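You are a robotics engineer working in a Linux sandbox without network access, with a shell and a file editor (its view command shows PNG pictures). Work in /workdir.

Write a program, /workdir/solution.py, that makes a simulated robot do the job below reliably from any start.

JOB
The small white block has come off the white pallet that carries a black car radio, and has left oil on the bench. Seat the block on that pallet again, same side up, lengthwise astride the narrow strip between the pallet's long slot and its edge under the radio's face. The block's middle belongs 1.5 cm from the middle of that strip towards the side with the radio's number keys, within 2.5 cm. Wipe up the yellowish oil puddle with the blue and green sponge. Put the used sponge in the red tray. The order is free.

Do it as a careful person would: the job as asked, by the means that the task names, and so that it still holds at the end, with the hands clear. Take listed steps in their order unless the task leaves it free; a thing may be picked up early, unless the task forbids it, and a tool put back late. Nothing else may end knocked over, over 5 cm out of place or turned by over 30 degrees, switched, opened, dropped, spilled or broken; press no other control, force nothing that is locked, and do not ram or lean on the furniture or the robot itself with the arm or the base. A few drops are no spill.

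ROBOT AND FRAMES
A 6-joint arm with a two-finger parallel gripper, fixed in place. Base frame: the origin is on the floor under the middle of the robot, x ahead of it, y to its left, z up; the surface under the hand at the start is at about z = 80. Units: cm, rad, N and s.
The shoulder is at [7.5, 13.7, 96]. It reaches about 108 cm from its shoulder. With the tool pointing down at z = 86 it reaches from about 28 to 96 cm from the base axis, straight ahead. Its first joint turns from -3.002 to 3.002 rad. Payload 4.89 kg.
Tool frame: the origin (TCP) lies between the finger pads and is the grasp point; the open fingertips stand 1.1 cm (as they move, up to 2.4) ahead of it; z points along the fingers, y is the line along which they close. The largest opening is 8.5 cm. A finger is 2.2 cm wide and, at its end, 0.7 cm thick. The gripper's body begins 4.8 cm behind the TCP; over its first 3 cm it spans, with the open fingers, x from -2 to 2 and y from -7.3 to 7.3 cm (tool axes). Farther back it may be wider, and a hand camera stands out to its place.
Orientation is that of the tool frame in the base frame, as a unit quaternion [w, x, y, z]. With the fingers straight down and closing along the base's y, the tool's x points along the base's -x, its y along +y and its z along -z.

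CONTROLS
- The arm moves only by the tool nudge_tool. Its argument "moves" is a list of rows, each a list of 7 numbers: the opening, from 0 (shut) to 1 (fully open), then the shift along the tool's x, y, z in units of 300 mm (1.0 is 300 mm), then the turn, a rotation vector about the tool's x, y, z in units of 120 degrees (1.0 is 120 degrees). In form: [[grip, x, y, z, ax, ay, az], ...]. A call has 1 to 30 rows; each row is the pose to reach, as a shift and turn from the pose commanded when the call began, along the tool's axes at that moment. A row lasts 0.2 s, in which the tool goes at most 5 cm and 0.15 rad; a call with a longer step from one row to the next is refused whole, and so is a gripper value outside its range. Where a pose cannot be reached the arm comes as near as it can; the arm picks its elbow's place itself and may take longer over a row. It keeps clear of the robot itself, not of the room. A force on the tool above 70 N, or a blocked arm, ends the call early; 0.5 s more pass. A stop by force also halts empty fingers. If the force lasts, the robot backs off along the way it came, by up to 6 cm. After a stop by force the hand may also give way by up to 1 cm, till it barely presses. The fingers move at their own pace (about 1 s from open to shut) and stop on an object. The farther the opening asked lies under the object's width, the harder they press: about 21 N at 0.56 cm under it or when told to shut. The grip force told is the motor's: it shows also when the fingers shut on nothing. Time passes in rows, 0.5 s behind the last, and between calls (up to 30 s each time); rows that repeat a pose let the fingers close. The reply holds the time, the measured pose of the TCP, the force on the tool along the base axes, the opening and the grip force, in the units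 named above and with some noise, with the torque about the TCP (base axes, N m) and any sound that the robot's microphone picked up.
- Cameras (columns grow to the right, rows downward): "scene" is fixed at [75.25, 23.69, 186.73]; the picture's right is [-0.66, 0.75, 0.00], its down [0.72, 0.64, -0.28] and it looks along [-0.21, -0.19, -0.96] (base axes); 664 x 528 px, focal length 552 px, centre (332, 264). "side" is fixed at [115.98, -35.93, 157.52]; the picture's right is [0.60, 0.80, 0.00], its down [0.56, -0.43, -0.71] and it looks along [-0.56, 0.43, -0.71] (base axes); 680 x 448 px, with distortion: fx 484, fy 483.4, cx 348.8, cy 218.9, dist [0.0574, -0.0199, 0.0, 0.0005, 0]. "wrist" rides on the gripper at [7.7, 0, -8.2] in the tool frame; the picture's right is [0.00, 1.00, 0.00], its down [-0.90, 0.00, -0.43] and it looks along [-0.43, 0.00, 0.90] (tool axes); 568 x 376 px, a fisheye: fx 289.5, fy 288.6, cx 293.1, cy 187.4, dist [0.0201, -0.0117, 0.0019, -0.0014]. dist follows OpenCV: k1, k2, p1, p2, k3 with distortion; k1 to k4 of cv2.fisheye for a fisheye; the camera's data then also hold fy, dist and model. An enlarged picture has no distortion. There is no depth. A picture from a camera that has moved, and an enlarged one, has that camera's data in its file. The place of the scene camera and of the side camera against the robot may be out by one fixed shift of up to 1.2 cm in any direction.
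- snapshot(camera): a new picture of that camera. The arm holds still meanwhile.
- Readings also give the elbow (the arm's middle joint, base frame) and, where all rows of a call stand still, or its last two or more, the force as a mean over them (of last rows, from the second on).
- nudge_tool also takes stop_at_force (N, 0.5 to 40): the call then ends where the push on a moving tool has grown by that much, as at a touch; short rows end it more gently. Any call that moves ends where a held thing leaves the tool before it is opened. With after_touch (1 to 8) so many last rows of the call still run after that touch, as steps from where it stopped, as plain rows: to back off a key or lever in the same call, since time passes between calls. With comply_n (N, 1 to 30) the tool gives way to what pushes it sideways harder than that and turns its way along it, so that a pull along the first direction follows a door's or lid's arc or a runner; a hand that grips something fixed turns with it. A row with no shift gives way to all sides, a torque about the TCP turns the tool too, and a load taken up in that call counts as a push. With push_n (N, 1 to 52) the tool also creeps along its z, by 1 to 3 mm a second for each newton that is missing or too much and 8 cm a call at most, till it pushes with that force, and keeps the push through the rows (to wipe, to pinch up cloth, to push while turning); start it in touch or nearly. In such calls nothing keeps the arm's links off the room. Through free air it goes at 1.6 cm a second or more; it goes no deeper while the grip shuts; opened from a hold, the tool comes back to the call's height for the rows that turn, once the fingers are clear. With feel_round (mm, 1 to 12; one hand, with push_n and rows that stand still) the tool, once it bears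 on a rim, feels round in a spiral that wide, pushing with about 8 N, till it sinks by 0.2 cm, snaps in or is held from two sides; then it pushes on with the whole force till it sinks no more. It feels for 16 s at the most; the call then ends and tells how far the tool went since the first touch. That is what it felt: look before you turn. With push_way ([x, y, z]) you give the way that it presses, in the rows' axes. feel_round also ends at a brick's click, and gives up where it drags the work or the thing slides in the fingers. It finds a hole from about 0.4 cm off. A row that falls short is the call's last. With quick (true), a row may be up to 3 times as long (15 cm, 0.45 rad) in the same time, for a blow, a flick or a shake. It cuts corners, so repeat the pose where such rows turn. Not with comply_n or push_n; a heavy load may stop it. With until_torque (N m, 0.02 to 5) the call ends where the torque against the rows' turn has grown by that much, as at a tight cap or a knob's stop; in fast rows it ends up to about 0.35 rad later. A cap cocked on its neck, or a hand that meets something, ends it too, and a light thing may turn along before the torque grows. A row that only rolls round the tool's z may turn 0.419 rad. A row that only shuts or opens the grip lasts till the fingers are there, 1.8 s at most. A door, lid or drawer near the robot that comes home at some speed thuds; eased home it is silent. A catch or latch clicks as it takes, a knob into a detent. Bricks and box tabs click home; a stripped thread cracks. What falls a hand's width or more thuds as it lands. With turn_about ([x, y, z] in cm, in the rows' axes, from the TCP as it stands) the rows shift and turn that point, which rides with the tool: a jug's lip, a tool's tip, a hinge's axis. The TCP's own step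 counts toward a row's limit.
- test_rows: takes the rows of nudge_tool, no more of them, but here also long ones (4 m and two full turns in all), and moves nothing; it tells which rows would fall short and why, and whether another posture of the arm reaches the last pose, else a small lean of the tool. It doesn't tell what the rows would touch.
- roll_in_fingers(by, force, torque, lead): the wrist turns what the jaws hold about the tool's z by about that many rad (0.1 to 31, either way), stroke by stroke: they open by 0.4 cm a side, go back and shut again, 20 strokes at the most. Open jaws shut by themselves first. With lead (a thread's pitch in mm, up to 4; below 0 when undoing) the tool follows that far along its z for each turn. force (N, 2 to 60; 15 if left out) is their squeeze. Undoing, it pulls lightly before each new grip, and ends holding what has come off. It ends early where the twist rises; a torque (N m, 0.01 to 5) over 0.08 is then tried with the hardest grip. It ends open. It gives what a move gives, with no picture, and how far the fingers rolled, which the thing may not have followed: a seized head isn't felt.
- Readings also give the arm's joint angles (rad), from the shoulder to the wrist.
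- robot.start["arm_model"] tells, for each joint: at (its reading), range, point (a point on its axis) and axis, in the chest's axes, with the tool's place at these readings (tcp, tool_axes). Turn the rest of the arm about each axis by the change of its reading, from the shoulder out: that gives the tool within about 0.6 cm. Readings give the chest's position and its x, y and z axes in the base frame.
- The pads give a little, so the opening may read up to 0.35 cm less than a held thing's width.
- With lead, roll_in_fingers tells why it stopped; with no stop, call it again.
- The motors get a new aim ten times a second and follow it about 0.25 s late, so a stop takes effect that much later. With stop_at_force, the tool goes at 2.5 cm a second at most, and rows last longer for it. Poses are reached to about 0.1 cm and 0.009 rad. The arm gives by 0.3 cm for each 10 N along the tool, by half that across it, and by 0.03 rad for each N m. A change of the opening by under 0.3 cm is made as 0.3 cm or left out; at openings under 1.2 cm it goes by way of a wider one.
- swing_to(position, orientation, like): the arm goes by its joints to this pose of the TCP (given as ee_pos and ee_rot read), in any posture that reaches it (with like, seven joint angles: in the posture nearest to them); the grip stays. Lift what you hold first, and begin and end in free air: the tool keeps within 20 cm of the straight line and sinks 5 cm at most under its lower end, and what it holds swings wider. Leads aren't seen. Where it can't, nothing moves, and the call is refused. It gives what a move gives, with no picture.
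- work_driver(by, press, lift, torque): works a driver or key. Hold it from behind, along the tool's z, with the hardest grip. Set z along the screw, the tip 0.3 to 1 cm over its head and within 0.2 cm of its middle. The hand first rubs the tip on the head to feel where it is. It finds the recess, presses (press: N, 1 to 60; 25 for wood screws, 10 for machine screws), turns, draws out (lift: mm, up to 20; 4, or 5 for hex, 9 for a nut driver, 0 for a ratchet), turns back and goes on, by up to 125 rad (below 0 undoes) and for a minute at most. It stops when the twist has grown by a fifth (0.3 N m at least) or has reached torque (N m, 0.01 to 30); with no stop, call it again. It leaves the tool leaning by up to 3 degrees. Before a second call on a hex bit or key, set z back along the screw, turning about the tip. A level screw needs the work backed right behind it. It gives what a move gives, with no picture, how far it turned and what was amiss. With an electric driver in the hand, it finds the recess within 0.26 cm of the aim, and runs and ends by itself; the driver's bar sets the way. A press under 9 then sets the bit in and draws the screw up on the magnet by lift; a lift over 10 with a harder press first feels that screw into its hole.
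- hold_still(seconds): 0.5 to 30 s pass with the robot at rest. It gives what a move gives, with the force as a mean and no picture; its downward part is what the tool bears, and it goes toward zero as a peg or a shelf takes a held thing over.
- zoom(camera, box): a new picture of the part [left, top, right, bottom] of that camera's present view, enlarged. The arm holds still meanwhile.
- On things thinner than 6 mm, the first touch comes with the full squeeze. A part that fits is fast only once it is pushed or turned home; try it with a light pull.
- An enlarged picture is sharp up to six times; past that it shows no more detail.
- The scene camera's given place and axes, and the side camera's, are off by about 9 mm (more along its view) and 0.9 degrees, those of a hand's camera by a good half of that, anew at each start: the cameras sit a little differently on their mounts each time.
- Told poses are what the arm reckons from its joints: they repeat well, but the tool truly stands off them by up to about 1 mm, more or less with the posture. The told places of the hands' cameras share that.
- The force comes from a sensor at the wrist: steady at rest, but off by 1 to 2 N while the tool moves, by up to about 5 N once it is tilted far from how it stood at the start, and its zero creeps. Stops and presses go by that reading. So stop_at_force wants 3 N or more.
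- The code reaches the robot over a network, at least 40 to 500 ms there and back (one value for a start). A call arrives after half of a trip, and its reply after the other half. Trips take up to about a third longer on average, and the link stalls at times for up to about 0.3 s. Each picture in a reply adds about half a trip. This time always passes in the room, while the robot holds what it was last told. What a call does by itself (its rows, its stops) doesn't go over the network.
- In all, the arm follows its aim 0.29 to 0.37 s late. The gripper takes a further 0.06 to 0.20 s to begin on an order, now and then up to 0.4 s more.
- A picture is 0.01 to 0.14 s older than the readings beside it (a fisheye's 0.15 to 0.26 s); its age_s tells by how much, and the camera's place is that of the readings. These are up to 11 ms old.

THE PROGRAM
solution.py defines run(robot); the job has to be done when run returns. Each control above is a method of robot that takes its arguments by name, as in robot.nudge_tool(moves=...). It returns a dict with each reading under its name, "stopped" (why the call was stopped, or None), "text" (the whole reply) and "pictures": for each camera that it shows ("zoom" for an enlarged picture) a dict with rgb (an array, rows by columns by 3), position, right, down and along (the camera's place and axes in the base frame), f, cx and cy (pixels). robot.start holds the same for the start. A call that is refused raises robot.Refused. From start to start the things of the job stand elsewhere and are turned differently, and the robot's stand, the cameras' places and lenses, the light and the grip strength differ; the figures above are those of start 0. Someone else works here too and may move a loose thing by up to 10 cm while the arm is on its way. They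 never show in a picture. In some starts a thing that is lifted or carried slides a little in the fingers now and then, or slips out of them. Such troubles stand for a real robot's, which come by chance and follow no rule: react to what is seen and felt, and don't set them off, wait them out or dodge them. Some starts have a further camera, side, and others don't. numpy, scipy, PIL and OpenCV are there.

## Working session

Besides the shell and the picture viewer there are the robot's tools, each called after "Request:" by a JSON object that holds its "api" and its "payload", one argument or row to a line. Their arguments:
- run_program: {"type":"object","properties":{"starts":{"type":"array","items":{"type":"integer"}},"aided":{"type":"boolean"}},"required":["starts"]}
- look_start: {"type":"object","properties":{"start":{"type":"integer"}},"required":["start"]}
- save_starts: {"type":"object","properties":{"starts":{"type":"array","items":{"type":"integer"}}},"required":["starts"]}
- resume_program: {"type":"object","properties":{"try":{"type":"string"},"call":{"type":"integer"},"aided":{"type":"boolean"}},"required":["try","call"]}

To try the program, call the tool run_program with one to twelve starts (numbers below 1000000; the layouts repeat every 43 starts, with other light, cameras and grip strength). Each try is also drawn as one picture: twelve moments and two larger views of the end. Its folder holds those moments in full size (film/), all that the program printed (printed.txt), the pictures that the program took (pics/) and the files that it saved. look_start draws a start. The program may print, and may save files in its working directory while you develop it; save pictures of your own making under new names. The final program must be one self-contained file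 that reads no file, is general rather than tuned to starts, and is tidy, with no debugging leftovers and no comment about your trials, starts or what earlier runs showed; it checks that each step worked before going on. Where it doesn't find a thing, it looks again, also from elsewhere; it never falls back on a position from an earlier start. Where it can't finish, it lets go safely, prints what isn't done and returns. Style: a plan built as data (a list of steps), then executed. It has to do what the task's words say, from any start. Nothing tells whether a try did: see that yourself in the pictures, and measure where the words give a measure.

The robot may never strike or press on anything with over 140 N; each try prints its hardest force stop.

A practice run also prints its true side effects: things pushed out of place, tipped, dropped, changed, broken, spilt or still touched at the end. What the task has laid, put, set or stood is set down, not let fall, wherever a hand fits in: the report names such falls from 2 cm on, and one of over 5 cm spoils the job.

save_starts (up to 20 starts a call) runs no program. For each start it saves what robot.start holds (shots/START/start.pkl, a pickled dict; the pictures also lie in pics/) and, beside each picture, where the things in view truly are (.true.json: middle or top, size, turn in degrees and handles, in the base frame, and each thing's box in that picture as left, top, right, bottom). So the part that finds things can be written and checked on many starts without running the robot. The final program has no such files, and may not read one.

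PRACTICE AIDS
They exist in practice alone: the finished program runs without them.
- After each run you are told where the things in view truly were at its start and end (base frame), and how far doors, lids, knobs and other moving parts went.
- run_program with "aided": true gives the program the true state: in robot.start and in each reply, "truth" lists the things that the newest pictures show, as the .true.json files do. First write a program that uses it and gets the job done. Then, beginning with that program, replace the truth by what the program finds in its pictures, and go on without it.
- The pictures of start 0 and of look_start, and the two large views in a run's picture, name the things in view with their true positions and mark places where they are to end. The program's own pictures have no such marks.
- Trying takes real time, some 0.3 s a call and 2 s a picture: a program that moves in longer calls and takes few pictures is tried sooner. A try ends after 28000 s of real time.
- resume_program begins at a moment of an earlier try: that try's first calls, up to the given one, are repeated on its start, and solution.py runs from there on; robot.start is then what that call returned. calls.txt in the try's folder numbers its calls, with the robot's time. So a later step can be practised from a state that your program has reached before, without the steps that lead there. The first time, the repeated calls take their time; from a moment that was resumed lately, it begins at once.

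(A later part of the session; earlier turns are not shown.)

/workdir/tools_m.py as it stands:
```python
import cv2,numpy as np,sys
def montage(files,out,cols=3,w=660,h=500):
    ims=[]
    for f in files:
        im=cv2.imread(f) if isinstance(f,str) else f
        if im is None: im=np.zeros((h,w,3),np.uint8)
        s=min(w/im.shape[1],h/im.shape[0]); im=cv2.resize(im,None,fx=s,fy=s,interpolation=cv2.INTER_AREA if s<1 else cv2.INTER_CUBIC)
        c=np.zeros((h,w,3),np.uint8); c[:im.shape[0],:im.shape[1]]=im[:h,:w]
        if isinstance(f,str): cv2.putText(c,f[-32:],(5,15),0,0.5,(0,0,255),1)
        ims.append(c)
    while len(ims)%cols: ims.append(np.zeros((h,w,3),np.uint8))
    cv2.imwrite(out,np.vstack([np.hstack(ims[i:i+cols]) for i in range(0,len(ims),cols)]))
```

Request:
{"api": "run_program", "payload": {
  "starts": [11,12,13,14,15,16,17,18,19],
  "aided": true
}}

```text
start 11: the program ran to its end; ended at 200 s after 102 calls; force stops 0; side effects: none; picture: runs/015_start11/film.png
truly, at the start (base frame, cm): small white edge block middle [81.9, 6.1, 80.9], turned 68.0 degrees; pallet front edge top [87.2, 20.3, 80.0], turned -45.0 degrees; sponge middle [47.0, 15.9, 81.6]; reject tray middle [75.9, -20.6, 82.7], turned 59.0 degrees; scan button middle [43.3, 32.3, 82.6], slid to -0.0 (shut 0.0, open 0.2); yellow code scanner middle [44.2, 31.5, 81.3], turned -45.0 degrees; radio power key middle [83.4, 32.0, 93.6], slid to -0.0 (shut 0.0, open 0.1); radio fm key middle [82.6, 32.6, 92.0], slid to -0.0 (shut 0.0, open 0.1); radio aux key middle [82.5, 32.5, 90.4], slid to -0.0 (shut 0.0, open 0.1); radio am key middle [83.9, 31.1, 92.0], slid to -0.0 (shut 0.0, open 0.1); radio disc key middle [83.7, 31.0, 90.4], slid to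 -0.0 (shut 0.0, open 0.1); radio mute key middle [82.3, 32.3, 88.8], slid to -0.0 (shut 0.0, open 0.1); radio test key middle [83.6, 30.8, 88.8], slid to -0.0 (shut 0.0, open 0.1); radio upper left soft key middle [85.4, 29.0, 90.2], slid to -0.0 (shut 0.0, open 0.1); radio volume knob middle [82.1, 30.9, 85.5], turned to 0.0 degrees (shut 0.0, open 270.0); radio lower left soft key middle [85.2, 28.8, 88.1], slid to -0.0 (shut 0.0, open 0.1)
truly, at the end (base frame, cm): small white edge block middle [87.3, 20.3, 80.9], turned -45.0 degrees; pallet front edge top [87.2, 20.3, 80.0], turned -45.0 degrees; sponge middle [75.8, -20.6, 82.0]; reject tray middle [75.9, -20.6, 82.7], turned 59.0 degrees; radio upper right soft key middle [94.1, 20.3, 90.2], slid to -0.0 (shut 0.0, open 0.1); radio lower right soft key middle [93.9, 20.1, 88.1], slid to -0.0 (shut 0.0, open 0.1); radio number one key middle [95.8, 19.2, 92.1], slid to -0.0 (shut 0.0, open 0.1); radio number four key middle [95.6, 19.1, 90.8], slid to -0.0 (shut 0.0, open 0.1); radio number seven key middle [95.5, 18.9, 89.5], slid to -0.0 (shut 0.0, open 0.1); radio seek key middle [89.1, 24.0, 84.4], slid to -0.0 (shut 0.0, open 0.1); radio tone key middle [90.9, 22.2, 84.4], slid to -0.0 (shut 0.0, open 0.1); radio upper left soft key middle [85.4, 29.0, 90.2], slid to -0.0 (shut 0.0, open 0.1); radio star key middle [95.4, 18.8, 88.2], slid to -0.0 (shut 0.0, open 0.1); radio lower left soft key middle [85.2, 28.8, 88.1], slid to -0.0 (shut 0.0, open 0.1); radio back key middle [87.2, 25.9, 84.4], slid to -0.0 (shut 0.0, open 0.1); radio number two key middle [96.9, 18.2, 92.1], slid to -0.0 (shut 0.0, open 0.1)
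truly, parts that move: scan button slides from 0 (shut) to 2 (open) mm: -0 at the start, -0 to -0 on the way, -0 at the end; radio power key slides from 0 (shut) to 1 (open) mm: -0 at the start, -0 to -0 on the way, -0 at the end; radio fm key slides from 0 (shut) to 1 (open) mm: -0 at the start, -0 to -0 on the way, -0 at the end; radio aux key slides from 0 (shut) to 1 (open) mm: -0 at the start, -0 to -0 on the way, -0 at the end; radio am key slides from 0 (shut) to 1 (open) mm: -0 at the start, -0 to -0 on the way, -0 at the end; radio disc key slides from 0 (shut) to 1 (open) mm: -0 at the start, -0 to -0 on the way, -0 at the end; radio mute key slides from 0 (shut) to 1 (open) mm: -0 at the start, -0 to -0 on the way, -0 at the end; radio test key slides from 0 (shut) to 1 (open) mm: -0 at the start, -0 to -0 on the way, -0 at the end
done: the pallet is found and measured
done: the block is seated on the pallet
done: the oil is wiped up
done: the sponge lies in the red tray
done: the block is in its seat at the end

start 12: the program ran to its end; ended at 161 s after 101 calls; force stops 0; side effects: none; picture: runs/015_start12/film.png
truly, at the start (base frame, cm): small white edge block middle [89.4, 3.0, 80.9], turned -33.0 degrees; pallet front edge top [94.3, 13.3, 80.0], turned -45.0 degrees; sponge middle [44.8, 1.8, 81.6]; reject tray middle [70.8, -28.0, 82.7], turned -103.0 degrees; scan button middle [50.4, 25.3, 82.6], slid to -0.0 (shut 0.0, open 0.2); yellow code scanner middle [51.3, 24.4, 81.3], turned -45.0 degrees; radio power key middle [90.5, 25.0, 93.6], slid to -0.0 (shut 0.0, open 0.1)
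truly, at the end (base frame, cm): small white edge block middle [94.5, 13.1, 80.9], turned -45.0 degrees; pallet front edge top [94.3, 13.3, 80.0], turned -45.0 degrees; sponge middle [70.5, -28.1, 82.0]; reject tray middle [70.8, -28.0, 82.7], turned -103.0 degrees; radio upper right soft key middle [101.1, 13.3, 90.2], slid to -0.0 (shut 0.0, open 0.1); radio lower right soft key middle [100.9, 13.1, 88.1], slid to -0.0 (shut 0.0, open 0.1); radio upper left soft key middle [92.4, 22.0, 90.2], slid to -0.0 (shut 0.0, open 0.1); radio seek key middle [96.1, 17.0, 84.4], slid to -0.0 (shut 0.0, open 0.1); radio number one key middle [102.8, 12.2, 92.1], slid to -0.0 (shut 0.0, open 0.1); radio number four key middle [102.7, 12.0, 90.8], slid to -0.0 (shut 0.0, open 0.1); radio tone key middle [98.0, 15.2, 84.4], slid to -0.0 (shut 0.0, open 0.1); radio lower left soft key middle [92.2, 21.8, 88.1], slid to -0.0 (shut 0.0, open 0.1); radio number seven key middle [102.6, 11.9, 89.5], slid to -0.0 (shut 0.0, open 0.1); radio back key middle [94.3, 18.8, 84.4], slid to -0.0 (shut 0.0, open 0.1); radio star key middle [102.5, 11.8, 88.2], slid to -0.0 (shut 0.0, open 0.1); radio number two key middle [104.0, 11.2, 92.1], slid to -0.0 (shut 0.0, open 0.1)
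truly, parts that move: scan button slides from 0 (shut) to 2 (open) mm: -0 at the start, -0 to -0 on the way, -0 at the end; radio power key slides from 0 (shut) to 1 (open) mm: -0 at the start, -0 to -0 on the way, -0 at the end; radio am key slides from 0 (shut) to 1 (open) mm: -0 at the start, -0 to -0 on the way, -0 at the end; radio upper left soft key slides from 0 (shut) to 1 (open) mm: -0 at the start, -0 to -0 on the way, -0 at the end; radio fm key slides from 0 (shut) to 1 (open) mm: -0 at the start, -0 to -0 on the way, -0 at the end; radio disc key slides from 0 (shut) to 1 (open) mm: -0 at the start, -0 to -0 on the way, -0 at the end; radio number one key slides from 0 (shut) to 1 (open) mm: -0 at the start, -0 to -0 on the way, -0 at the end; radio eject key slides from 0 (shut) to 1 (open) mm: -0 at the start, -0 to -0 on the way, -0 at the end
done: the pallet is found and measured
done: the block is seated on the pallet
done: the oil is wiped up
done: the sponge lies in the red tray
done: the block is in its seat at the end

start 13: the program ran to its end; ended at 292 s after 199 calls; force stops 0; side effects: none; picture: runs/015_start13/film.png
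truly, at the start (base frame, cm): small white edge block middle [81.8, 2.5, 80.9], turned 19.0 degrees; pallet front edge top [90.7, 23.9, 80.0], turned -45.0 degrees; sponge middle [44.0, 20.6, 81.6]; reject tray middle [80.8, -24.1, 82.7], turned -97.0 degrees
truly, at the end (base frame, cm): small white edge block middle [91.0, 23.8, 80.9], turned -45.0 degrees; pallet front edge top [90.7, 23.9, 80.0], turned -45.0 degrees; sponge middle [81.0, -24.1, 82.0]; reject tray middle [80.8, -24.1, 82.7], turned -97.0 degrees; radio upper right soft key middle [97.6, 23.9, 90.2], slid to -0.0 (shut 0.0, open 0.1); radio lower right soft key middle [97.4, 23.7, 88.1], slid to -0.0 (shut 0.0, open 0.1); radio star key middle [98.9, 22.4, 88.2], slid to -0.0 (shut 0.0, open 0.1); radio tone key middle [94.4, 25.8, 84.4], slid to -0.0 (shut 0.0, open 0.1); radio seek key middle [92.6, 27.6, 84.4], slid to -0.0 (shut 0.0, open 0.1); radio upper left soft key middle [88.9, 32.6, 90.2], slid to -0.0 (shut 0.0, open 0.1); radio number two key middle [100.5, 21.8, 92.1], slid to -0.0 (shut 0.0, open 0.1); radio number five key middle [100.3, 21.7, 90.8], slid to -0.0 (shut 0.0, open 0.1); radio eject key middle [100.6, 22.0, 93.6], slid to -0.0 (shut 0.0, open 0.1); radio number eight key middle [100.2, 21.6, 89.5], slid to -0.0 (shut 0.0, open 0.1); radio back key middle [90.8, 29.4, 84.4], slid to -0.0 (shut 0.0, open 0.1); radio lower left soft key middle [88.7, 32.4, 88.1], slid to -0.0 (shut 0.0, open 0.1)
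truly, parts that move: radio power key slides from 0 (shut) to 1 (open) mm: -0 at the start, -0 to -0 on the way, -0 at the end; radio am key slides from 0 (shut) to 1 (open) mm: -0 at the start, -0 to -0 on the way, -0 at the end; radio upper left soft key slides from 0 (shut) to 1 (open) mm: -0 at the start, -0 to -0 on the way, -0 at the end; radio fm key slides from 0 (shut) to 1 (open) mm: -0 at the start, -0 to -0 on the way, -0 at the end; radio disc key slides from 0 (shut) to 1 (open) mm: -0 at the start, -0 to -0 on the way, -0 at the end; radio eject key slides from 0 (shut) to 1 (open) mm: -0 at the start, -0 to -0 on the way, -0 at the end; radio aux key slides from 0 (shut) to 1 (open) mm: -0 at the start, -0 to -0 on the way, -0 at the end; radio upper right soft key slides from 0 (shut) to 1 (open) mm: -0 at the start, -0 to -0 on the way, -0 at the end
done: the pallet is found and measured
done: the block is seated on the pallet
done: the oil is wiped up
done: the sponge lies in the red tray
done: the block is in its seat at the end

start 14: the program ran to its end; ended at 195 s after 111 calls; force stops 0; side effects: none; picture: runs/015_start14/film.png
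truly, at the start (base frame, cm): small white edge block middle [90.2, -3.4, 80.9], turned -165.0 degrees; pallet front edge top [97.8, 16.8, 80.0], turned -45.0 degrees; sponge middle [44.6, 10.6, 81.6]; reject tray middle [91.9, -37.4, 82.7], turned -91.0 degrees
truly, at the end (base frame, cm): small white edge block middle [97.9, 16.8, 80.9], turned -45.0 degrees; pallet front edge top [97.8, 16.8, 80.0], turned -45.0 degrees; sponge middle [93.1, -37.2, 82.0]; reject tray middle [91.8, -37.4, 82.7], turned -91.0 degrees; radio upper right soft key middle [104.7, 16.8, 90.2], slid to -0.0 (shut 0.0, open 0.1); radio upper left soft key middle [96.0, 25.5, 90.2], slid to -0.0 (shut 0.0, open 0.1); radio lower right soft key middle [104.5, 16.6, 88.1], slid to -0.0 (shut 0.0, open 0.1); radio seek key middle [99.7, 20.5, 84.4], slid to -0.0 (shut 0.0, open 0.1); radio lower left soft key middle [95.8, 25.3, 88.1], slid to -0.0 (shut 0.0, open 0.1); radio tone key middle [101.5, 18.7, 84.4], slid to -0.0 (shut 0.0, open 0.1); radio number one key middle [106.4, 15.7, 92.1], slid to -0.0 (shut 0.0, open 0.1); radio number four key middle [106.2, 15.6, 90.8], slid to -0.0 (shut 0.0, open 0.1); radio back key middle [97.8, 22.4, 84.4], slid to -0.0 (shut 0.0, open 0.1); radio number seven key middle [106.1, 15.4, 89.5], slid to -0.0 (shut 0.0, open 0.1); radio star key middle [106.0, 15.3, 88.2], slid to -0.0 (shut 0.0, open 0.1); radio am key middle [94.5, 27.6, 92.0], slid to -0.0 (shut 0.0, open 0.1)
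truly, parts that move: radio power key slides from 0 (shut) to 1 (open) mm: -0 at the start, -0 to -0 on the way, -0 at the end; radio am key slides from 0 (shut) to 1 (open) mm: -0 at the start, -0 to -0 on the way, -0 at the end; radio fm key slides from 0 (shut) to 1 (open) mm: -0 at the start, -0 to -0 on the way, -0 at the end; radio upper left soft key slides from 0 (shut) to 1 (open) mm: -0 at the start, -0 to -0 on the way, -0 at the end; radio disc key slides from 0 (shut) to 1 (open) mm: -0 at the start, -0 to -0 on the way, -0 at the end; radio aux key slides from 0 (shut) to 1 (open) mm: -0 at the start, -0 to -0 on the way, -0 at the end; radio test key slides from 0 (shut) to 1 (open) mm: -0 at the start, -0 to -0 on the way, -0 at the end; radio lower left soft key slides from 0 (shut) to 1 (open) mm: -0 at the start, -0 to -0 on the way, -0 at the end
done: the pallet is found and measured
done: the block is seated on the pallet
done: the oil is wiped up
done: the sponge lies in the red tray
done: the block is in its seat at the end

start 15: the program ran to its end; ended at 162 s after 102 calls; force stops 0; side effects: none; picture: runs/015_start15/film.png
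truly, at the start (base frame, cm): small white edge block middle [61.1, 56.4, 80.9], turned -156.0 degrees; pallet front edge top [57.3, 71.0, 80.0], turned 0.0 degrees; sponge middle [34.9, 40.0, 81.6]; reject tray middle [76.5, 28.6, 82.7], turned 14.0 degrees
truly, at the end (base frame, cm): small white edge block middle [57.6, 71.1, 80.9], turned -1.0 degrees; pallet front edge top [57.3, 71.0, 80.0], turned 0.0 degrees; sponge middle [76.4, 28.5, 82.0]; reject tray middle [76.5, 28.6, 82.7], turned 14.0 degrees; radio upper right soft key middle [62.2, 75.9, 90.2], slid to -0.0 (shut 0.0, open 0.1); radio lower right soft key middle [62.2, 75.6, 88.1], slid to -0.0 (shut 0.0, open 0.1); radio upper left soft key middle [49.9, 75.9, 90.2], slid to -0.0 (shut 0.0, open 0.1); radio seek key middle [56.0, 74.9, 84.4], slid to -0.0 (shut 0.0, open 0.1); radio number one key middle [64.2, 76.3, 92.1], slid to -0.0 (shut 0.0, open 0.1); radio number four key middle [64.2, 76.1, 90.8], slid to -0.0 (shut 0.0, open 0.1); radio lower left soft key middle [49.9, 75.6, 88.1], slid to -0.0 (shut 0.0, open 0.1); radio tone key middle [58.6, 75.0, 84.4], slid to -0.0 (shut 0.0, open 0.1); radio number seven key middle [64.2, 75.9, 89.5], slid to -0.0 (shut 0.0, open 0.1); radio back key middle [53.4, 75.0, 84.4], slid to -0.0 (shut 0.0, open 0.1); radio star key middle [64.2, 75.8, 88.2], slid to -0.0 (shut 0.0, open 0.1); radio number two key middle [65.7, 76.4, 92.1], slid to -0.0 (shut 0.0, open 0.1)
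truly, parts that move: radio power key slides from 0 (shut) to 1 (open) mm: -0 at the start, -0 to -0 on the way, -0 at the end; radio am key slides from 0 (shut) to 1 (open) mm: -0 at the start, -0 to -0 on the way, -0 at the end; radio upper left soft key slides from 0 (shut) to 1 (open) mm: -0 at the start, -0 to -0 on the way, -0 at the end; radio eject key slides from 0 (shut) to 1 (open) mm: -0 at the start, -0 to -0 on the way, -0 at the end; radio number one key slides from 0 (shut) to 1 (open) mm: -0 at the start, -0 to -0 on the way, -0 at the end; radio fm key slides from 0 (shut) to 1 (open) mm: -0 at the start, -0 to -0 on the way, -0 at the end; radio disc key slides from 0 (shut) to 1 (open) mm: -0 at the start, -0 to -0 on the way, -0 at the end; radio upper right soft key slides from 0 (shut) to 1 (open) mm: -0 at the start, -0 to -0 on the way, -0 at the end
done: the pallet is found and measured
done: the block is seated on the pallet
done: the oil is wiped up
done: the sponge lies in the red tray
done: the block is in its seat at the end

start 16: the program ran to its end; ended at 156 s after 103 calls; force stops 0; side effects: none; picture: runs/015_start16/film.png
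truly, at the start (base frame, cm): small white edge block middle [84.9, 8.1, 80.9], turned -143.0 degrees; pallet front edge top [94.3, 20.3, 80.0], turned -45.0 degrees; sponge middle [41.8, 16.5, 81.6]; reject tray middle [81.4, -27.4, 82.7], turned -23.0 degrees; scan button middle [50.4, 32.3, 82.6], slid to -0.0 (shut 0.0, open 0.2); yellow code scanner middle [51.3, 31.5, 81.3], turned -45.0 degrees; label printer plug middle [40.5, 49.7, 86.2], turned -45.0 degrees; label printer cord middle [34.1, 47.7, 80.8]; printer lid middle [21.2, 43.8, 88.2], turned to -0.0 degrees (shut 0.0, open 110.0); label printer middle [18.8, 41.4, 83.9], turned -45.0 degrees; radio fm key middle [89.7, 32.6, 92.0], slid to -0.0 (shut 0.0, open 0.1); radio power key middle [90.5, 32.0, 93.6], slid to -0.0 (shut 0.0, open 0.1); radio aux key middle [89.6, 32.5, 90.4], slid to -0.0 (shut 0.0, open 0.1); radio mute key middle [89.4, 32.3, 88.8], slid to -0.0 (shut 0.0, open 0.1); radio am key middle [91.0, 31.1, 92.0], slid to -0.0 (shut 0.0, open 0.1); radio disc key middle [90.8, 31.0, 90.4], slid to -0.0 (shut 0.0, open 0.1)
truly, at the end (base frame, cm): small white edge block middle [94.5, 20.2, 80.9], turned -45.0 degrees; pallet front edge top [94.3, 20.3, 80.0], turned -45.0 degrees; sponge middle [81.3, -27.4, 82.0]; reject tray middle [81.4, -27.4, 82.7], turned -23.0 degrees; radio upper right soft key middle [101.1, 20.3, 90.2], slid to -0.0 (shut 0.0, open 0.1); radio lower right soft key middle [100.9, 20.1, 88.1], slid to -0.0 (shut 0.0, open 0.1); radio number one key middle [102.8, 19.2, 92.1], slid to -0.0 (shut 0.0, open 0.1); radio number four key middle [102.7, 19.1, 90.8], slid to -0.0 (shut 0.0, open 0.1); radio number seven key middle [102.6, 18.9, 89.5],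 slid to -0.0 (shut 0.0, open 0.1); radio tone key middle [98.0, 22.2, 84.4], slid to -0.0 (shut 0.0, open 0.1); radio seek key middle [96.1, 24.0, 84.4], slid to -0.0 (shut 0.0, open 0.1); radio star key middle [102.5, 18.8, 88.2], slid to -0.0 (shut 0.0, open 0.1); radio upper left soft key middle [92.4, 29.0, 90.2], slid to -0.0 (shut 0.0, open 0.1); radio number two key middle [104.0, 18.2, 92.1], slid to -0.0 (shut 0.0, open 0.1); radio number five key middle [103.9, 18.1, 90.8], slid to -0.0 (shut 0.0, open 0.1); radio eject key middle [104.2, 18.4, 93.6], slid to -0.0 (shut 0.0, open 0.1)
truly, parts that move: scan button slides from 0 (shut) to 2 (open) mm: -0 at the start, -0 to -0 on the way, -0 at the end; printer lid turns from 0 (shut) to 110 (open) degrees: -0 at the start, -0 to -0 on the way, -0 at the end; radio fm key slides from 0 (shut) to 1 (open) mm: -0 at the start, -0 to -0 on the way, -0 at the end; radio power key slides from 0 (shut) to 1 (open) mm: -0 at the start, -0 to -0 on the way, -0 at the end; radio aux key slides from 0 (shut) to 1 (open) mm: -0 at the start, -0 to -0 on the way, -0 at the end; radio mute key slides from 0 (shut) to 1 (open) mm: -0 at the start, -0 to -0 on the way, -0 at the end; radio am key slides from 0 (shut) to 1 (open) mm: -0 at the start, -0 to -0 on the way, -0 at the end; radio disc key slides from 0 (shut) to 1 (open) mm: -0 at the start, -0 to -0 on the way, -0 at the end
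done: the pallet is found and measured
done: the block is seated on the pallet
done: the oil is wiped up
done: the sponge lies in the red tray
done: the block is in its seat at the end

start 17: the program ran to its end; ended at 182 s after 101 calls; force stops 0; side effects: none; picture: runs/015_start17/film.png
truly, at the start (base frame, cm): small white edge block middle [55.1, -60.8, 80.9], turned -167.0 degrees; pallet front edge top [71.0, -57.3, 80.0], turned -90.0 degrees; sponge middle [35.6, -33.9, 81.6]; reject tray middle [31.5, -85.7, 82.7], turned -26.0 degrees; label printer plug middle [53.8, 1.5, 86.2], turned -90.0 degrees; scan button middle [48.5, -17.8, 82.6], slid to -0.0 (shut 0.0, open 0.2); yellow code scanner middle [48.5, -19.0, 81.3], turned -90.0 degrees; label printer cord middle [47.9, 4.7, 80.8]; printer lid middle [36.0, 11.0, 88.2], turned to -0.0 degrees (shut 0.0, open 110.0); blue print button middle [28.4, 8.0, 87.7], slid to -0.0 (shut 0.0, open 0.2); label printer middle [32.6, 11.0, 83.9], turned -90.0 degrees
truly, at the end (base frame, cm): small white edge block middle [71.1, -57.6, 80.9], turned -90.0 degrees; pallet front edge top [71.0, -57.3, 80.0], turned -90.0 degrees; sponge middle [31.3, -85.9, 82.0]; reject tray middle [31.5, -85.7, 82.7], turned -26.0 degrees; radio upper right soft key middle [75.9, -62.2, 90.2], slid to -0.0 (shut 0.0, open 0.1); radio lower right soft key middle [75.6, -62.2, 88.1], slid to -0.0 (shut 0.0, open 0.1); radio upper left soft key middle [75.9, -49.9, 90.2], slid to -0.0 (shut 0.0, open 0.1); radio seek key middle [74.9, -56.0, 84.4], slid to -0.0 (shut 0.0, open 0.1); radio tone key middle [75.0, -58.6, 84.4], slid to -0.0 (shut 0.0, open 0.1); radio lower left soft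 key middle [75.6, -49.9, 88.1], slid to -0.0 (shut 0.0, open 0.1); radio back key middle [75.0, -53.4, 84.4], slid to -0.0 (shut 0.0, open 0.1); radio am key middle [76.3, -47.3, 92.0], slid to -0.0 (shut 0.0, open 0.1); radio eject key middle [76.7, -65.7, 93.6], slid to -0.0 (shut 0.0, open 0.1); radio power key middle [76.7, -46.4, 93.6], slid to -0.0 (shut 0.0, open 0.1); radio number three key middle [76.6, -67.2, 92.1], slid to -0.0 (shut 0.0, open 0.1); radio number six key middle [76.4, -67.2, 90.7], slid to -0.0 (shut 0.0, open 0.1)
truly, parts that move: scan button slides from 0 (shut) to 2 (open) mm: -0 at the start, -0 to -0 on the way, -0 at the end; printer lid turns from 0 (shut) to 110 (open) degrees: -0 at the start, -0 to -0 on the way, -0 at the end; blue print button slides from 0 (shut) to 2 (open) mm: -0 at the start, -0 to -0 on the way, -0 at the end; radio power key slides from 0 (shut) to 1 (open) mm: -0 at the start, -0 to -0 on the way, -0 at the end; radio am key slides from 0 (shut) to 1 (open) mm: -0 at the start, -0 to -0 on the way, -0 at the end; radio upper left soft key slides from 0 (shut) to 1 (open) mm: -0 at the start, -0 to -0 on the way, -0 at the end; radio fm key slides from 0 (shut) to 1 (open) mm: -0 at the start, -0 to -0 on the way, -0 at the end; radio disc key slides from 0 (shut) to 1 (open) mm: -0 at the start, -0 to -0 on the way, -0 at the end
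done: the pallet is found and measured
done: the block is seated on the pallet
done: the oil is wiped up
done: the sponge lies in the red tray
done: the block is in its seat at the end

start 18: the program ran to its end; ended at 189 s after 121 calls; force stops 0; side effects: none; picture: runs/015_start18/film.png
truly, at the start (base frame, cm): small white edge block middle [83.6, -3.4, 80.9], turned -46.0 degrees; pallet front edge top [90.7, 16.8, 80.0], turned -45.0 degrees; sponge middle [41.4, 7.7, 81.6]; reject tray middle [76.5, -33.6, 82.7], turned -56.0 degrees
truly, at the end (base frame, cm): small white edge block middle [91.0, 16.7, 80.9], turned -45.0 degrees; pallet front edge top [90.7, 16.8, 80.0], turned -45.0 degrees; sponge middle [76.6, -33.5, 82.0]; reject tray middle [76.5, -33.6, 82.7], turned -56.0 degrees; radio upper right soft key middle [97.6, 16.8, 90.2], slid to -0.0 (shut 0.0, open 0.1); radio lower right soft key middle [97.4, 16.6, 88.1], slid to -0.0 (shut 0.0, open 0.1); radio upper left soft key middle [88.9, 25.5, 90.2], slid to -0.0 (shut 0.0, open 0.1); radio seek key middle [92.6, 20.5, 84.4], slid to -0.0 (shut 0.0, open 0.1); radio number one key middle [99.3, 15.7, 92.1], slid to -0.0 (shut 0.0, open 0.1); radio number four key middle [99.2, 15.6, 90.8], slid to -0.0 (shut 0.0, open 0.1); radio lower left soft key middle [88.7, 25.3, 88.1], slid to -0.0 (shut 0.0, open 0.1); radio tone key middle [94.4, 18.7, 84.4], slid to -0.0 (shut 0.0, open 0.1); radio number seven key middle [99.1, 15.4, 89.5], slid to -0.0 (shut 0.0, open 0.1); radio back key middle [90.8, 22.4, 84.4], slid to -0.0 (shut 0.0, open 0.1); radio star key middle [98.9, 15.3, 88.2], slid to -0.0 (shut 0.0, open 0.1); radio number two key middle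 [100.5, 14.7, 92.1], slid to -0.0 (shut 0.0, open 0.1)
truly, parts that move: radio eject key slides from 0 (shut) to 1 (open) mm: -0 at the start, -0 to -0 on the way, -0 at the end; radio number one key slides from 0 (shut) to 1 (open) mm: -0 at the start, -0 to -0 on the way, -0 at the end; radio number two key slides from 0 (shut) to 1 (open) mm: -0 at the start, -0 to -0 on the way, -0 at the end; radio upper right soft key slides from 0 (shut) to 1 (open) mm: -0 at the start, -0 to -0 on the way, -0 at the end; radio number four key slides from 0 (shut) to 1 (open) mm: -0 at the start, -0 to -0 on the way, -0 at the end; radio number three key slides from 0 (shut) to 1 (open) mm: -0 at the start, -0 to -0 on the way, -0 at the end; radio number five key slides from 0 (shut) to 1 (open) mm: -0 at the start, -0 to -0 on the way, -0 at the end; radio number seven key slides from 0 (shut) to 1 (open) mm: -0 at the start, -0 to -0 on the way, -0 at the end
setback: the block is no longer where it was
done: the pallet is found and measured
done: the block is seated on the pallet
done: the oil is wiped up
done: the sponge lies in the red tray
done: the block is in its seat at the end

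start 19: the program ran to its end; ended at 184 s after 102 calls; force stops 0; side effects: none; picture: runs/015_start19/film.png
truly, at the start (base frame, cm): small white edge block middle [58.8, 54.3, 80.9], turned -8.0 degrees; pallet front edge top [52.3, 71.0, 80.0], turned 0.0 degrees; sponge middle [26.6, 48.7, 81.6]; reject tray middle [80.8, 28.9, 82.7], turned -134.0 degrees; scan button middle [12.8, 48.5, 82.6], slid to -0.0 (shut 0.0, open 0.2); yellow code scanner middle [14.0, 48.5, 81.3], turned 0.0 degrees
truly, at the end (base frame, cm): small white edge block middle [52.4, 71.1, 80.9], turned -1.0 degrees; pallet front edge top [52.3, 71.0, 80.0], turned 0.0 degrees; sponge middle [80.7, 28.8, 82.0]; reject tray middle [80.8, 28.9, 82.7], turned -134.0 degrees; radio upper right soft key middle [57.2, 75.9, 90.2], slid to -0.0 (shut 0.0, open 0.1); radio upper left soft key middle [44.9, 75.9, 90.2], slid to -0.0 (shut 0.0, open 0.1); radio lower right soft key middle [57.2, 75.6, 88.1], slid to -0.0 (shut 0.0, open 0.1); radio lower left soft key middle [44.9, 75.6, 88.1], slid to -0.0 (shut 0.0, open 0.1); radio seek key middle [51.0, 74.9, 84.4], slid to -0.0 (shut 0.0, open 0.1); radio number one key middle [59.2, 76.3, 92.1], slid to -0.0 (shut 0.0, open 0.1); radio tone key middle [53.6, 75.0, 84.4], slid to -0.0 (shut 0.0, open 0.1); radio number four key middle [59.2, 76.1, 90.8], slid to -0.0 (shut 0.0, open 0.1); radio back key middle [48.4, 75.0, 84.4], slid to -0.0 (shut 0.0, open 0.1); radio number seven key middle [59.2, 75.9, 89.5], slid to -0.0 (shut 0.0, open 0.1); radio star key middle [59.2, 75.8, 88.2], slid to -0.0 (shut 0.0, open 0.1); radio am key middle [42.3, 76.3, 92.0], slid to -0.0 (shut 0.0, open 0.1)
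truly, parts that move: scan button slides from 0 (shut) to 2 (open) mm: -0 at the start, -0 to -0 on the way, -0 at the end; radio power key slides from 0 (shut) to 1 (open) mm: -0 at the start, -0 to -0 on the way, -0 at the end; radio am key slides from 0 (shut) to 1 (open) mm: -0 at the start, -0 to -0 on the way, -0 at the end; radio eject key slides from 0 (shut) to 1 (open) mm: -0 at the start, -0 to -0 on the way, -0 at the end; radio number one key slides from 0 (shut) to 1 (open) mm: -0 at the start, -0 to -0 on the way, -0 at the end; radio upper left soft key slides from 0 (shut) to 1 (open) mm: -0 at the start, -0 to -0 on the way, -0 at the end; radio upper right soft key slides from 0 (shut) to 1 (open) mm: -0 at the start, -0 to -0 on the way, -0 at the end; radio number two key slides from 0 (shut) to 1 (open) mm: -0 at the start, -0 to -0 on the way, -0 at the end
done: the pallet is found and measured
done: the block is seated on the pallet
done: the oil is wiped up
done: the sponge lies in the red tray
done: the block is in its seat at the end
```

```bash
cd /workdir && python3 digest.py 15
```

```text
11: pal 0.96 err 0.62 2look 0.91 0.87 0.89 hov 0.93 hold 0.91/0.16 edge 0.15 down 0.36 seat 0.09/0.002 0.09/0.003 | oil 0.0/1.0 sp 0.91 tray 0.91 -0.68 dn 0.63 look 61. in 49.8/0.0 | risky cpu 15
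12: pal 0.94 err 0.69 2look 0.85 0.91 0.93 hov 0.94 hold 0.88/0.22 edge 0.2 down 0.3 seat -0.03/0.001 -0.04/0.001 | oil 0.0/1.0 sp 0.93 tray 0.91 -0.69 dn 0.47 look 61. in 50.0/0.0 | risky cpu 15
13: pal 0.91 err 0.8 2look 0.89 0.59 0.87 0.82 0.81 0.83 0.86 hov 0.94 0.9 0.91 0.93 hold 0.9/0.15 0.87/0.08 0.84/0.04 0.88/0.03 edge 0.15 0.15 0.14 0.17 down 0.22 -0.04 -0.07 -0.05 seat 0.03/0.008 0.23/0.084 0.2/0.083 0.24/0.081 0.06/0.004 | oil 0.0/1.0 sp 0.93 tray 0.91 -0.67 dn 0.55 look 61. in 50.2/0.0 | risky cpu 27
14: pal 0.94 err 0.72 2look 0.93 0.91 0.92 hov 0.91 hold 0.87/0.29 edge 0.18 down 0.27 seat -0.02/0.01 0.0/0.009 | oil 0.0/1.0 sp 0.93 tray 0.89 -0.27 dn -0.13 look 156 60. in 50.7/0.0 | risky cpu 15
15: pal 0.91 err 0.85 2look 0.87 0.9 0.89 hov 0.91 hold 0.85/0.22 edge 0.21 down 0.55 seat -0.03/0.013 -0.0/0.014 | oil 0.0/1.0 sp 0.93 tray 0.92 -0.67 dn 0.56 look 61. in 49.0/0.0 | risky cpu 15
16: pal 0.95 err 0.69 2look 0.87 0.91 0.89 hov 0.88 hold 0.9/0.18 edge 0.14 down 0.18 seat 0.02/0.003 0.01/0.001 | oil 0.0/1.0 sp 0.94 tray 0.93 -0.67 dn 0.44 look 60. in 49.4/0.0 | risky cpu 15
17: pal 0.96 err 0.61 2look 0.93 0.89 0.9 hov 0.92 hold 0.85/0.11 edge 0.19 down 0.3 seat 0.03/0.002 0.01/0.002 | oil 0.0/1.0 sp 0.94 tray 0.9 -0.7 dn 0.55 look 63. in 49.5/0.0 | risky cpu 15
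18: pal 0.97 err 0.6 2look 0.93 0.93 0.88 0.9 hov 0.05 0.96 hold 0.87/0.11 edge 0.23 down 0.25 seat 0.04/0.004 0.09/0.004 | oil 0.0/1.0 sp 0.92 tray 0.92 -0.66 dn 0.48 look 62. in 50.4/0.0 | risky cpu 18
19: pal 0.95 err 0.63 2look 0.9 0.91 0.88 hov 0.92 hold 0.85/0.07 edge 0.15 down 0.28 seat 0.1/0.008 0.09/0.008 | oil 0.0/1.0 sp 0.93 tray 0.93 -0.67 dn 0.51 look 64. in 50.2/0.0 | risky cpu 15
```

```bash
cd /workdir && python3 show.py 15.13 all | awk '/sponge in tray/{f=1} f' | grep "^PIC\|looks\|fits\|first\|seated\|others\|^move.*yaw.*{} None" | sed 's/ call [0-9]*//; s/, (S.*//' | cut -c1-150 | head -32;  python3 show.py 15.13 all | grep "^fits\|^PIC 1[01] " | head -5 | cut -c1-120
```

```text
move 13 [ 85.51  22.37 102.57] yaw 0.27 lean 0.15 side -0.01 8.52 0.0 {} None
PIC 27 snapshot  [(B[90.9, 23.8, 80.9], -45.0, 0)
others [(0.03, array([92., 24.])), (0.02, array([83., 36.])), (0.02, array([100.,  19.]))]
PIC 28 zoom  [(B[90.9, 23.8, 80.9], -45.0, 0)
first look [91. 24. 81.] [(9.3, 0.89), (7.7, 0.82)]
move 8 [87.58 23.06 92.56] yaw 1.08 lean 0.21 side -0.21 8.52 0.1 {} None
PIC 29 zoom  [(B[90.9, 23.8, 80.9], -45.0, 0)
fits 7.5 0.83 [91.09 24.03 80.94] yaw -44.9 roll -4.8 pitch -0.5 flat 5.2 0.73
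two looks 0.82 [91.09 24.03 80.94] yaw -44.9 roll -4.8 pitch -0.5
seated? 0.23 -0.02 0.04 0.084
move 5 [88.4  21.34 87.04] yaw 0.78 lean 0.44 side -0.00 8.52 0.1 {} None
PIC 30 zoom  [(B[90.9, 23.8, 80.9], -45.0, 0)
fits 5.2 0.74 [91.06 24.04 81.01] yaw -44.5 roll -8.0 pitch 0.3 flat 7.6 0.84
move 3 [89.19 22.16 85.25] yaw 0.79 lean 0.37 side 0.00 6.72 0.1 {} None
PIC 31 zoom  [(B[87.7, 20.6, 82.6], -45.0, 0)
move 6 [87.95 20.72 91.07] yaw 0.79 lean 0.34 side 0.00 6.19 0.0 {} None
move 6 [ 85.44  22.5  102.64] yaw 0.28 lean 0.15 side -0.00 8.47 0.0 {} None
PIC 32 snapshot  [(B[91.0, 23.8, 80.9], -45.0, 0)
others [(0.03, array([92., 24.])), (0.02, array([83., 36.])), (0.02, array([100.,  19.]))]
PIC 33 zoom  [(B[91.0, 23.8, 80.9], -45.0, 0)
first look [91.1 24.  80.9] [(9.1, 0.88), (8.3, 0.85)]
move 8 [87.73 23.02 92.53] yaw 1.07 lean 0.21 side -0.22 8.47 0.0 {} None
PIC 34 zoom  [(B[91.0, 23.8, 80.9], -45.0, 0)
fits 7.6 0.84 [91.07 24.01 80.97] yaw -44.7 roll -4.8 pitch -0.3 flat 5.7 0.75
two looks 0.81 [91.07 24.01 80.97] yaw -44.7 roll -4.8 pitch -0.3
seated? 0.2 -0.03 0.07 0.083
move 5 [88.31 21.27 87.01] yaw 0.80 lean 0.44 side 0.00 8.47 0.0 {} None
PIC 35 zoom  [(B[91.0, 23.8, 80.9], -45.0, 0)
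fits 5.1 0.73 [91.04 24.   81.06] yaw -44.5 roll -8.3 pitch 0.1 flat 7.0 0.82
move 3 [89.23 22.17 85.27] yaw 0.79 lean 0.37 side 0.00 6.67 0.0 {} None
PIC 36 zoom  [(B[87.7, 20.6, 82.5], -45.0, 1)
move 6 [87.69 20.64 91.07] yaw 0.79 lean 0.36 side -0.01 6.19 0.0 {} None
fits 11.7 0.87 [81.94  2.66 80.83] yaw 18.7 roll 0.1 pitch -1.9 flat 11.3 0.86
fits 10.9 0.86 [81.91  2.64 80.87] yaw 18.9 roll -0.3 pitch -0.5 flat 10.7 0.85
PIC 10 call 44 snapshot  [(B[90.9, 23.8, 80.9], -45.0, 0), (S[44.0, 20.6, 81.6]), (T[80.8, -24.1, 82.7], -97.0, 0)]
PIC 11 call 46 zoom  [(B[90.9, 23.8, 80.9], -45.0, 0), (S[44.0, 20.6, 81.6]), (T[80.8, -24.1, 82.7], -97.0, 0)]
fits 7.2 0.82 [91.06 24.01 80.99] yaw -45.2 roll -4.8 pitch -0.9 flat 5.7 0.75
```

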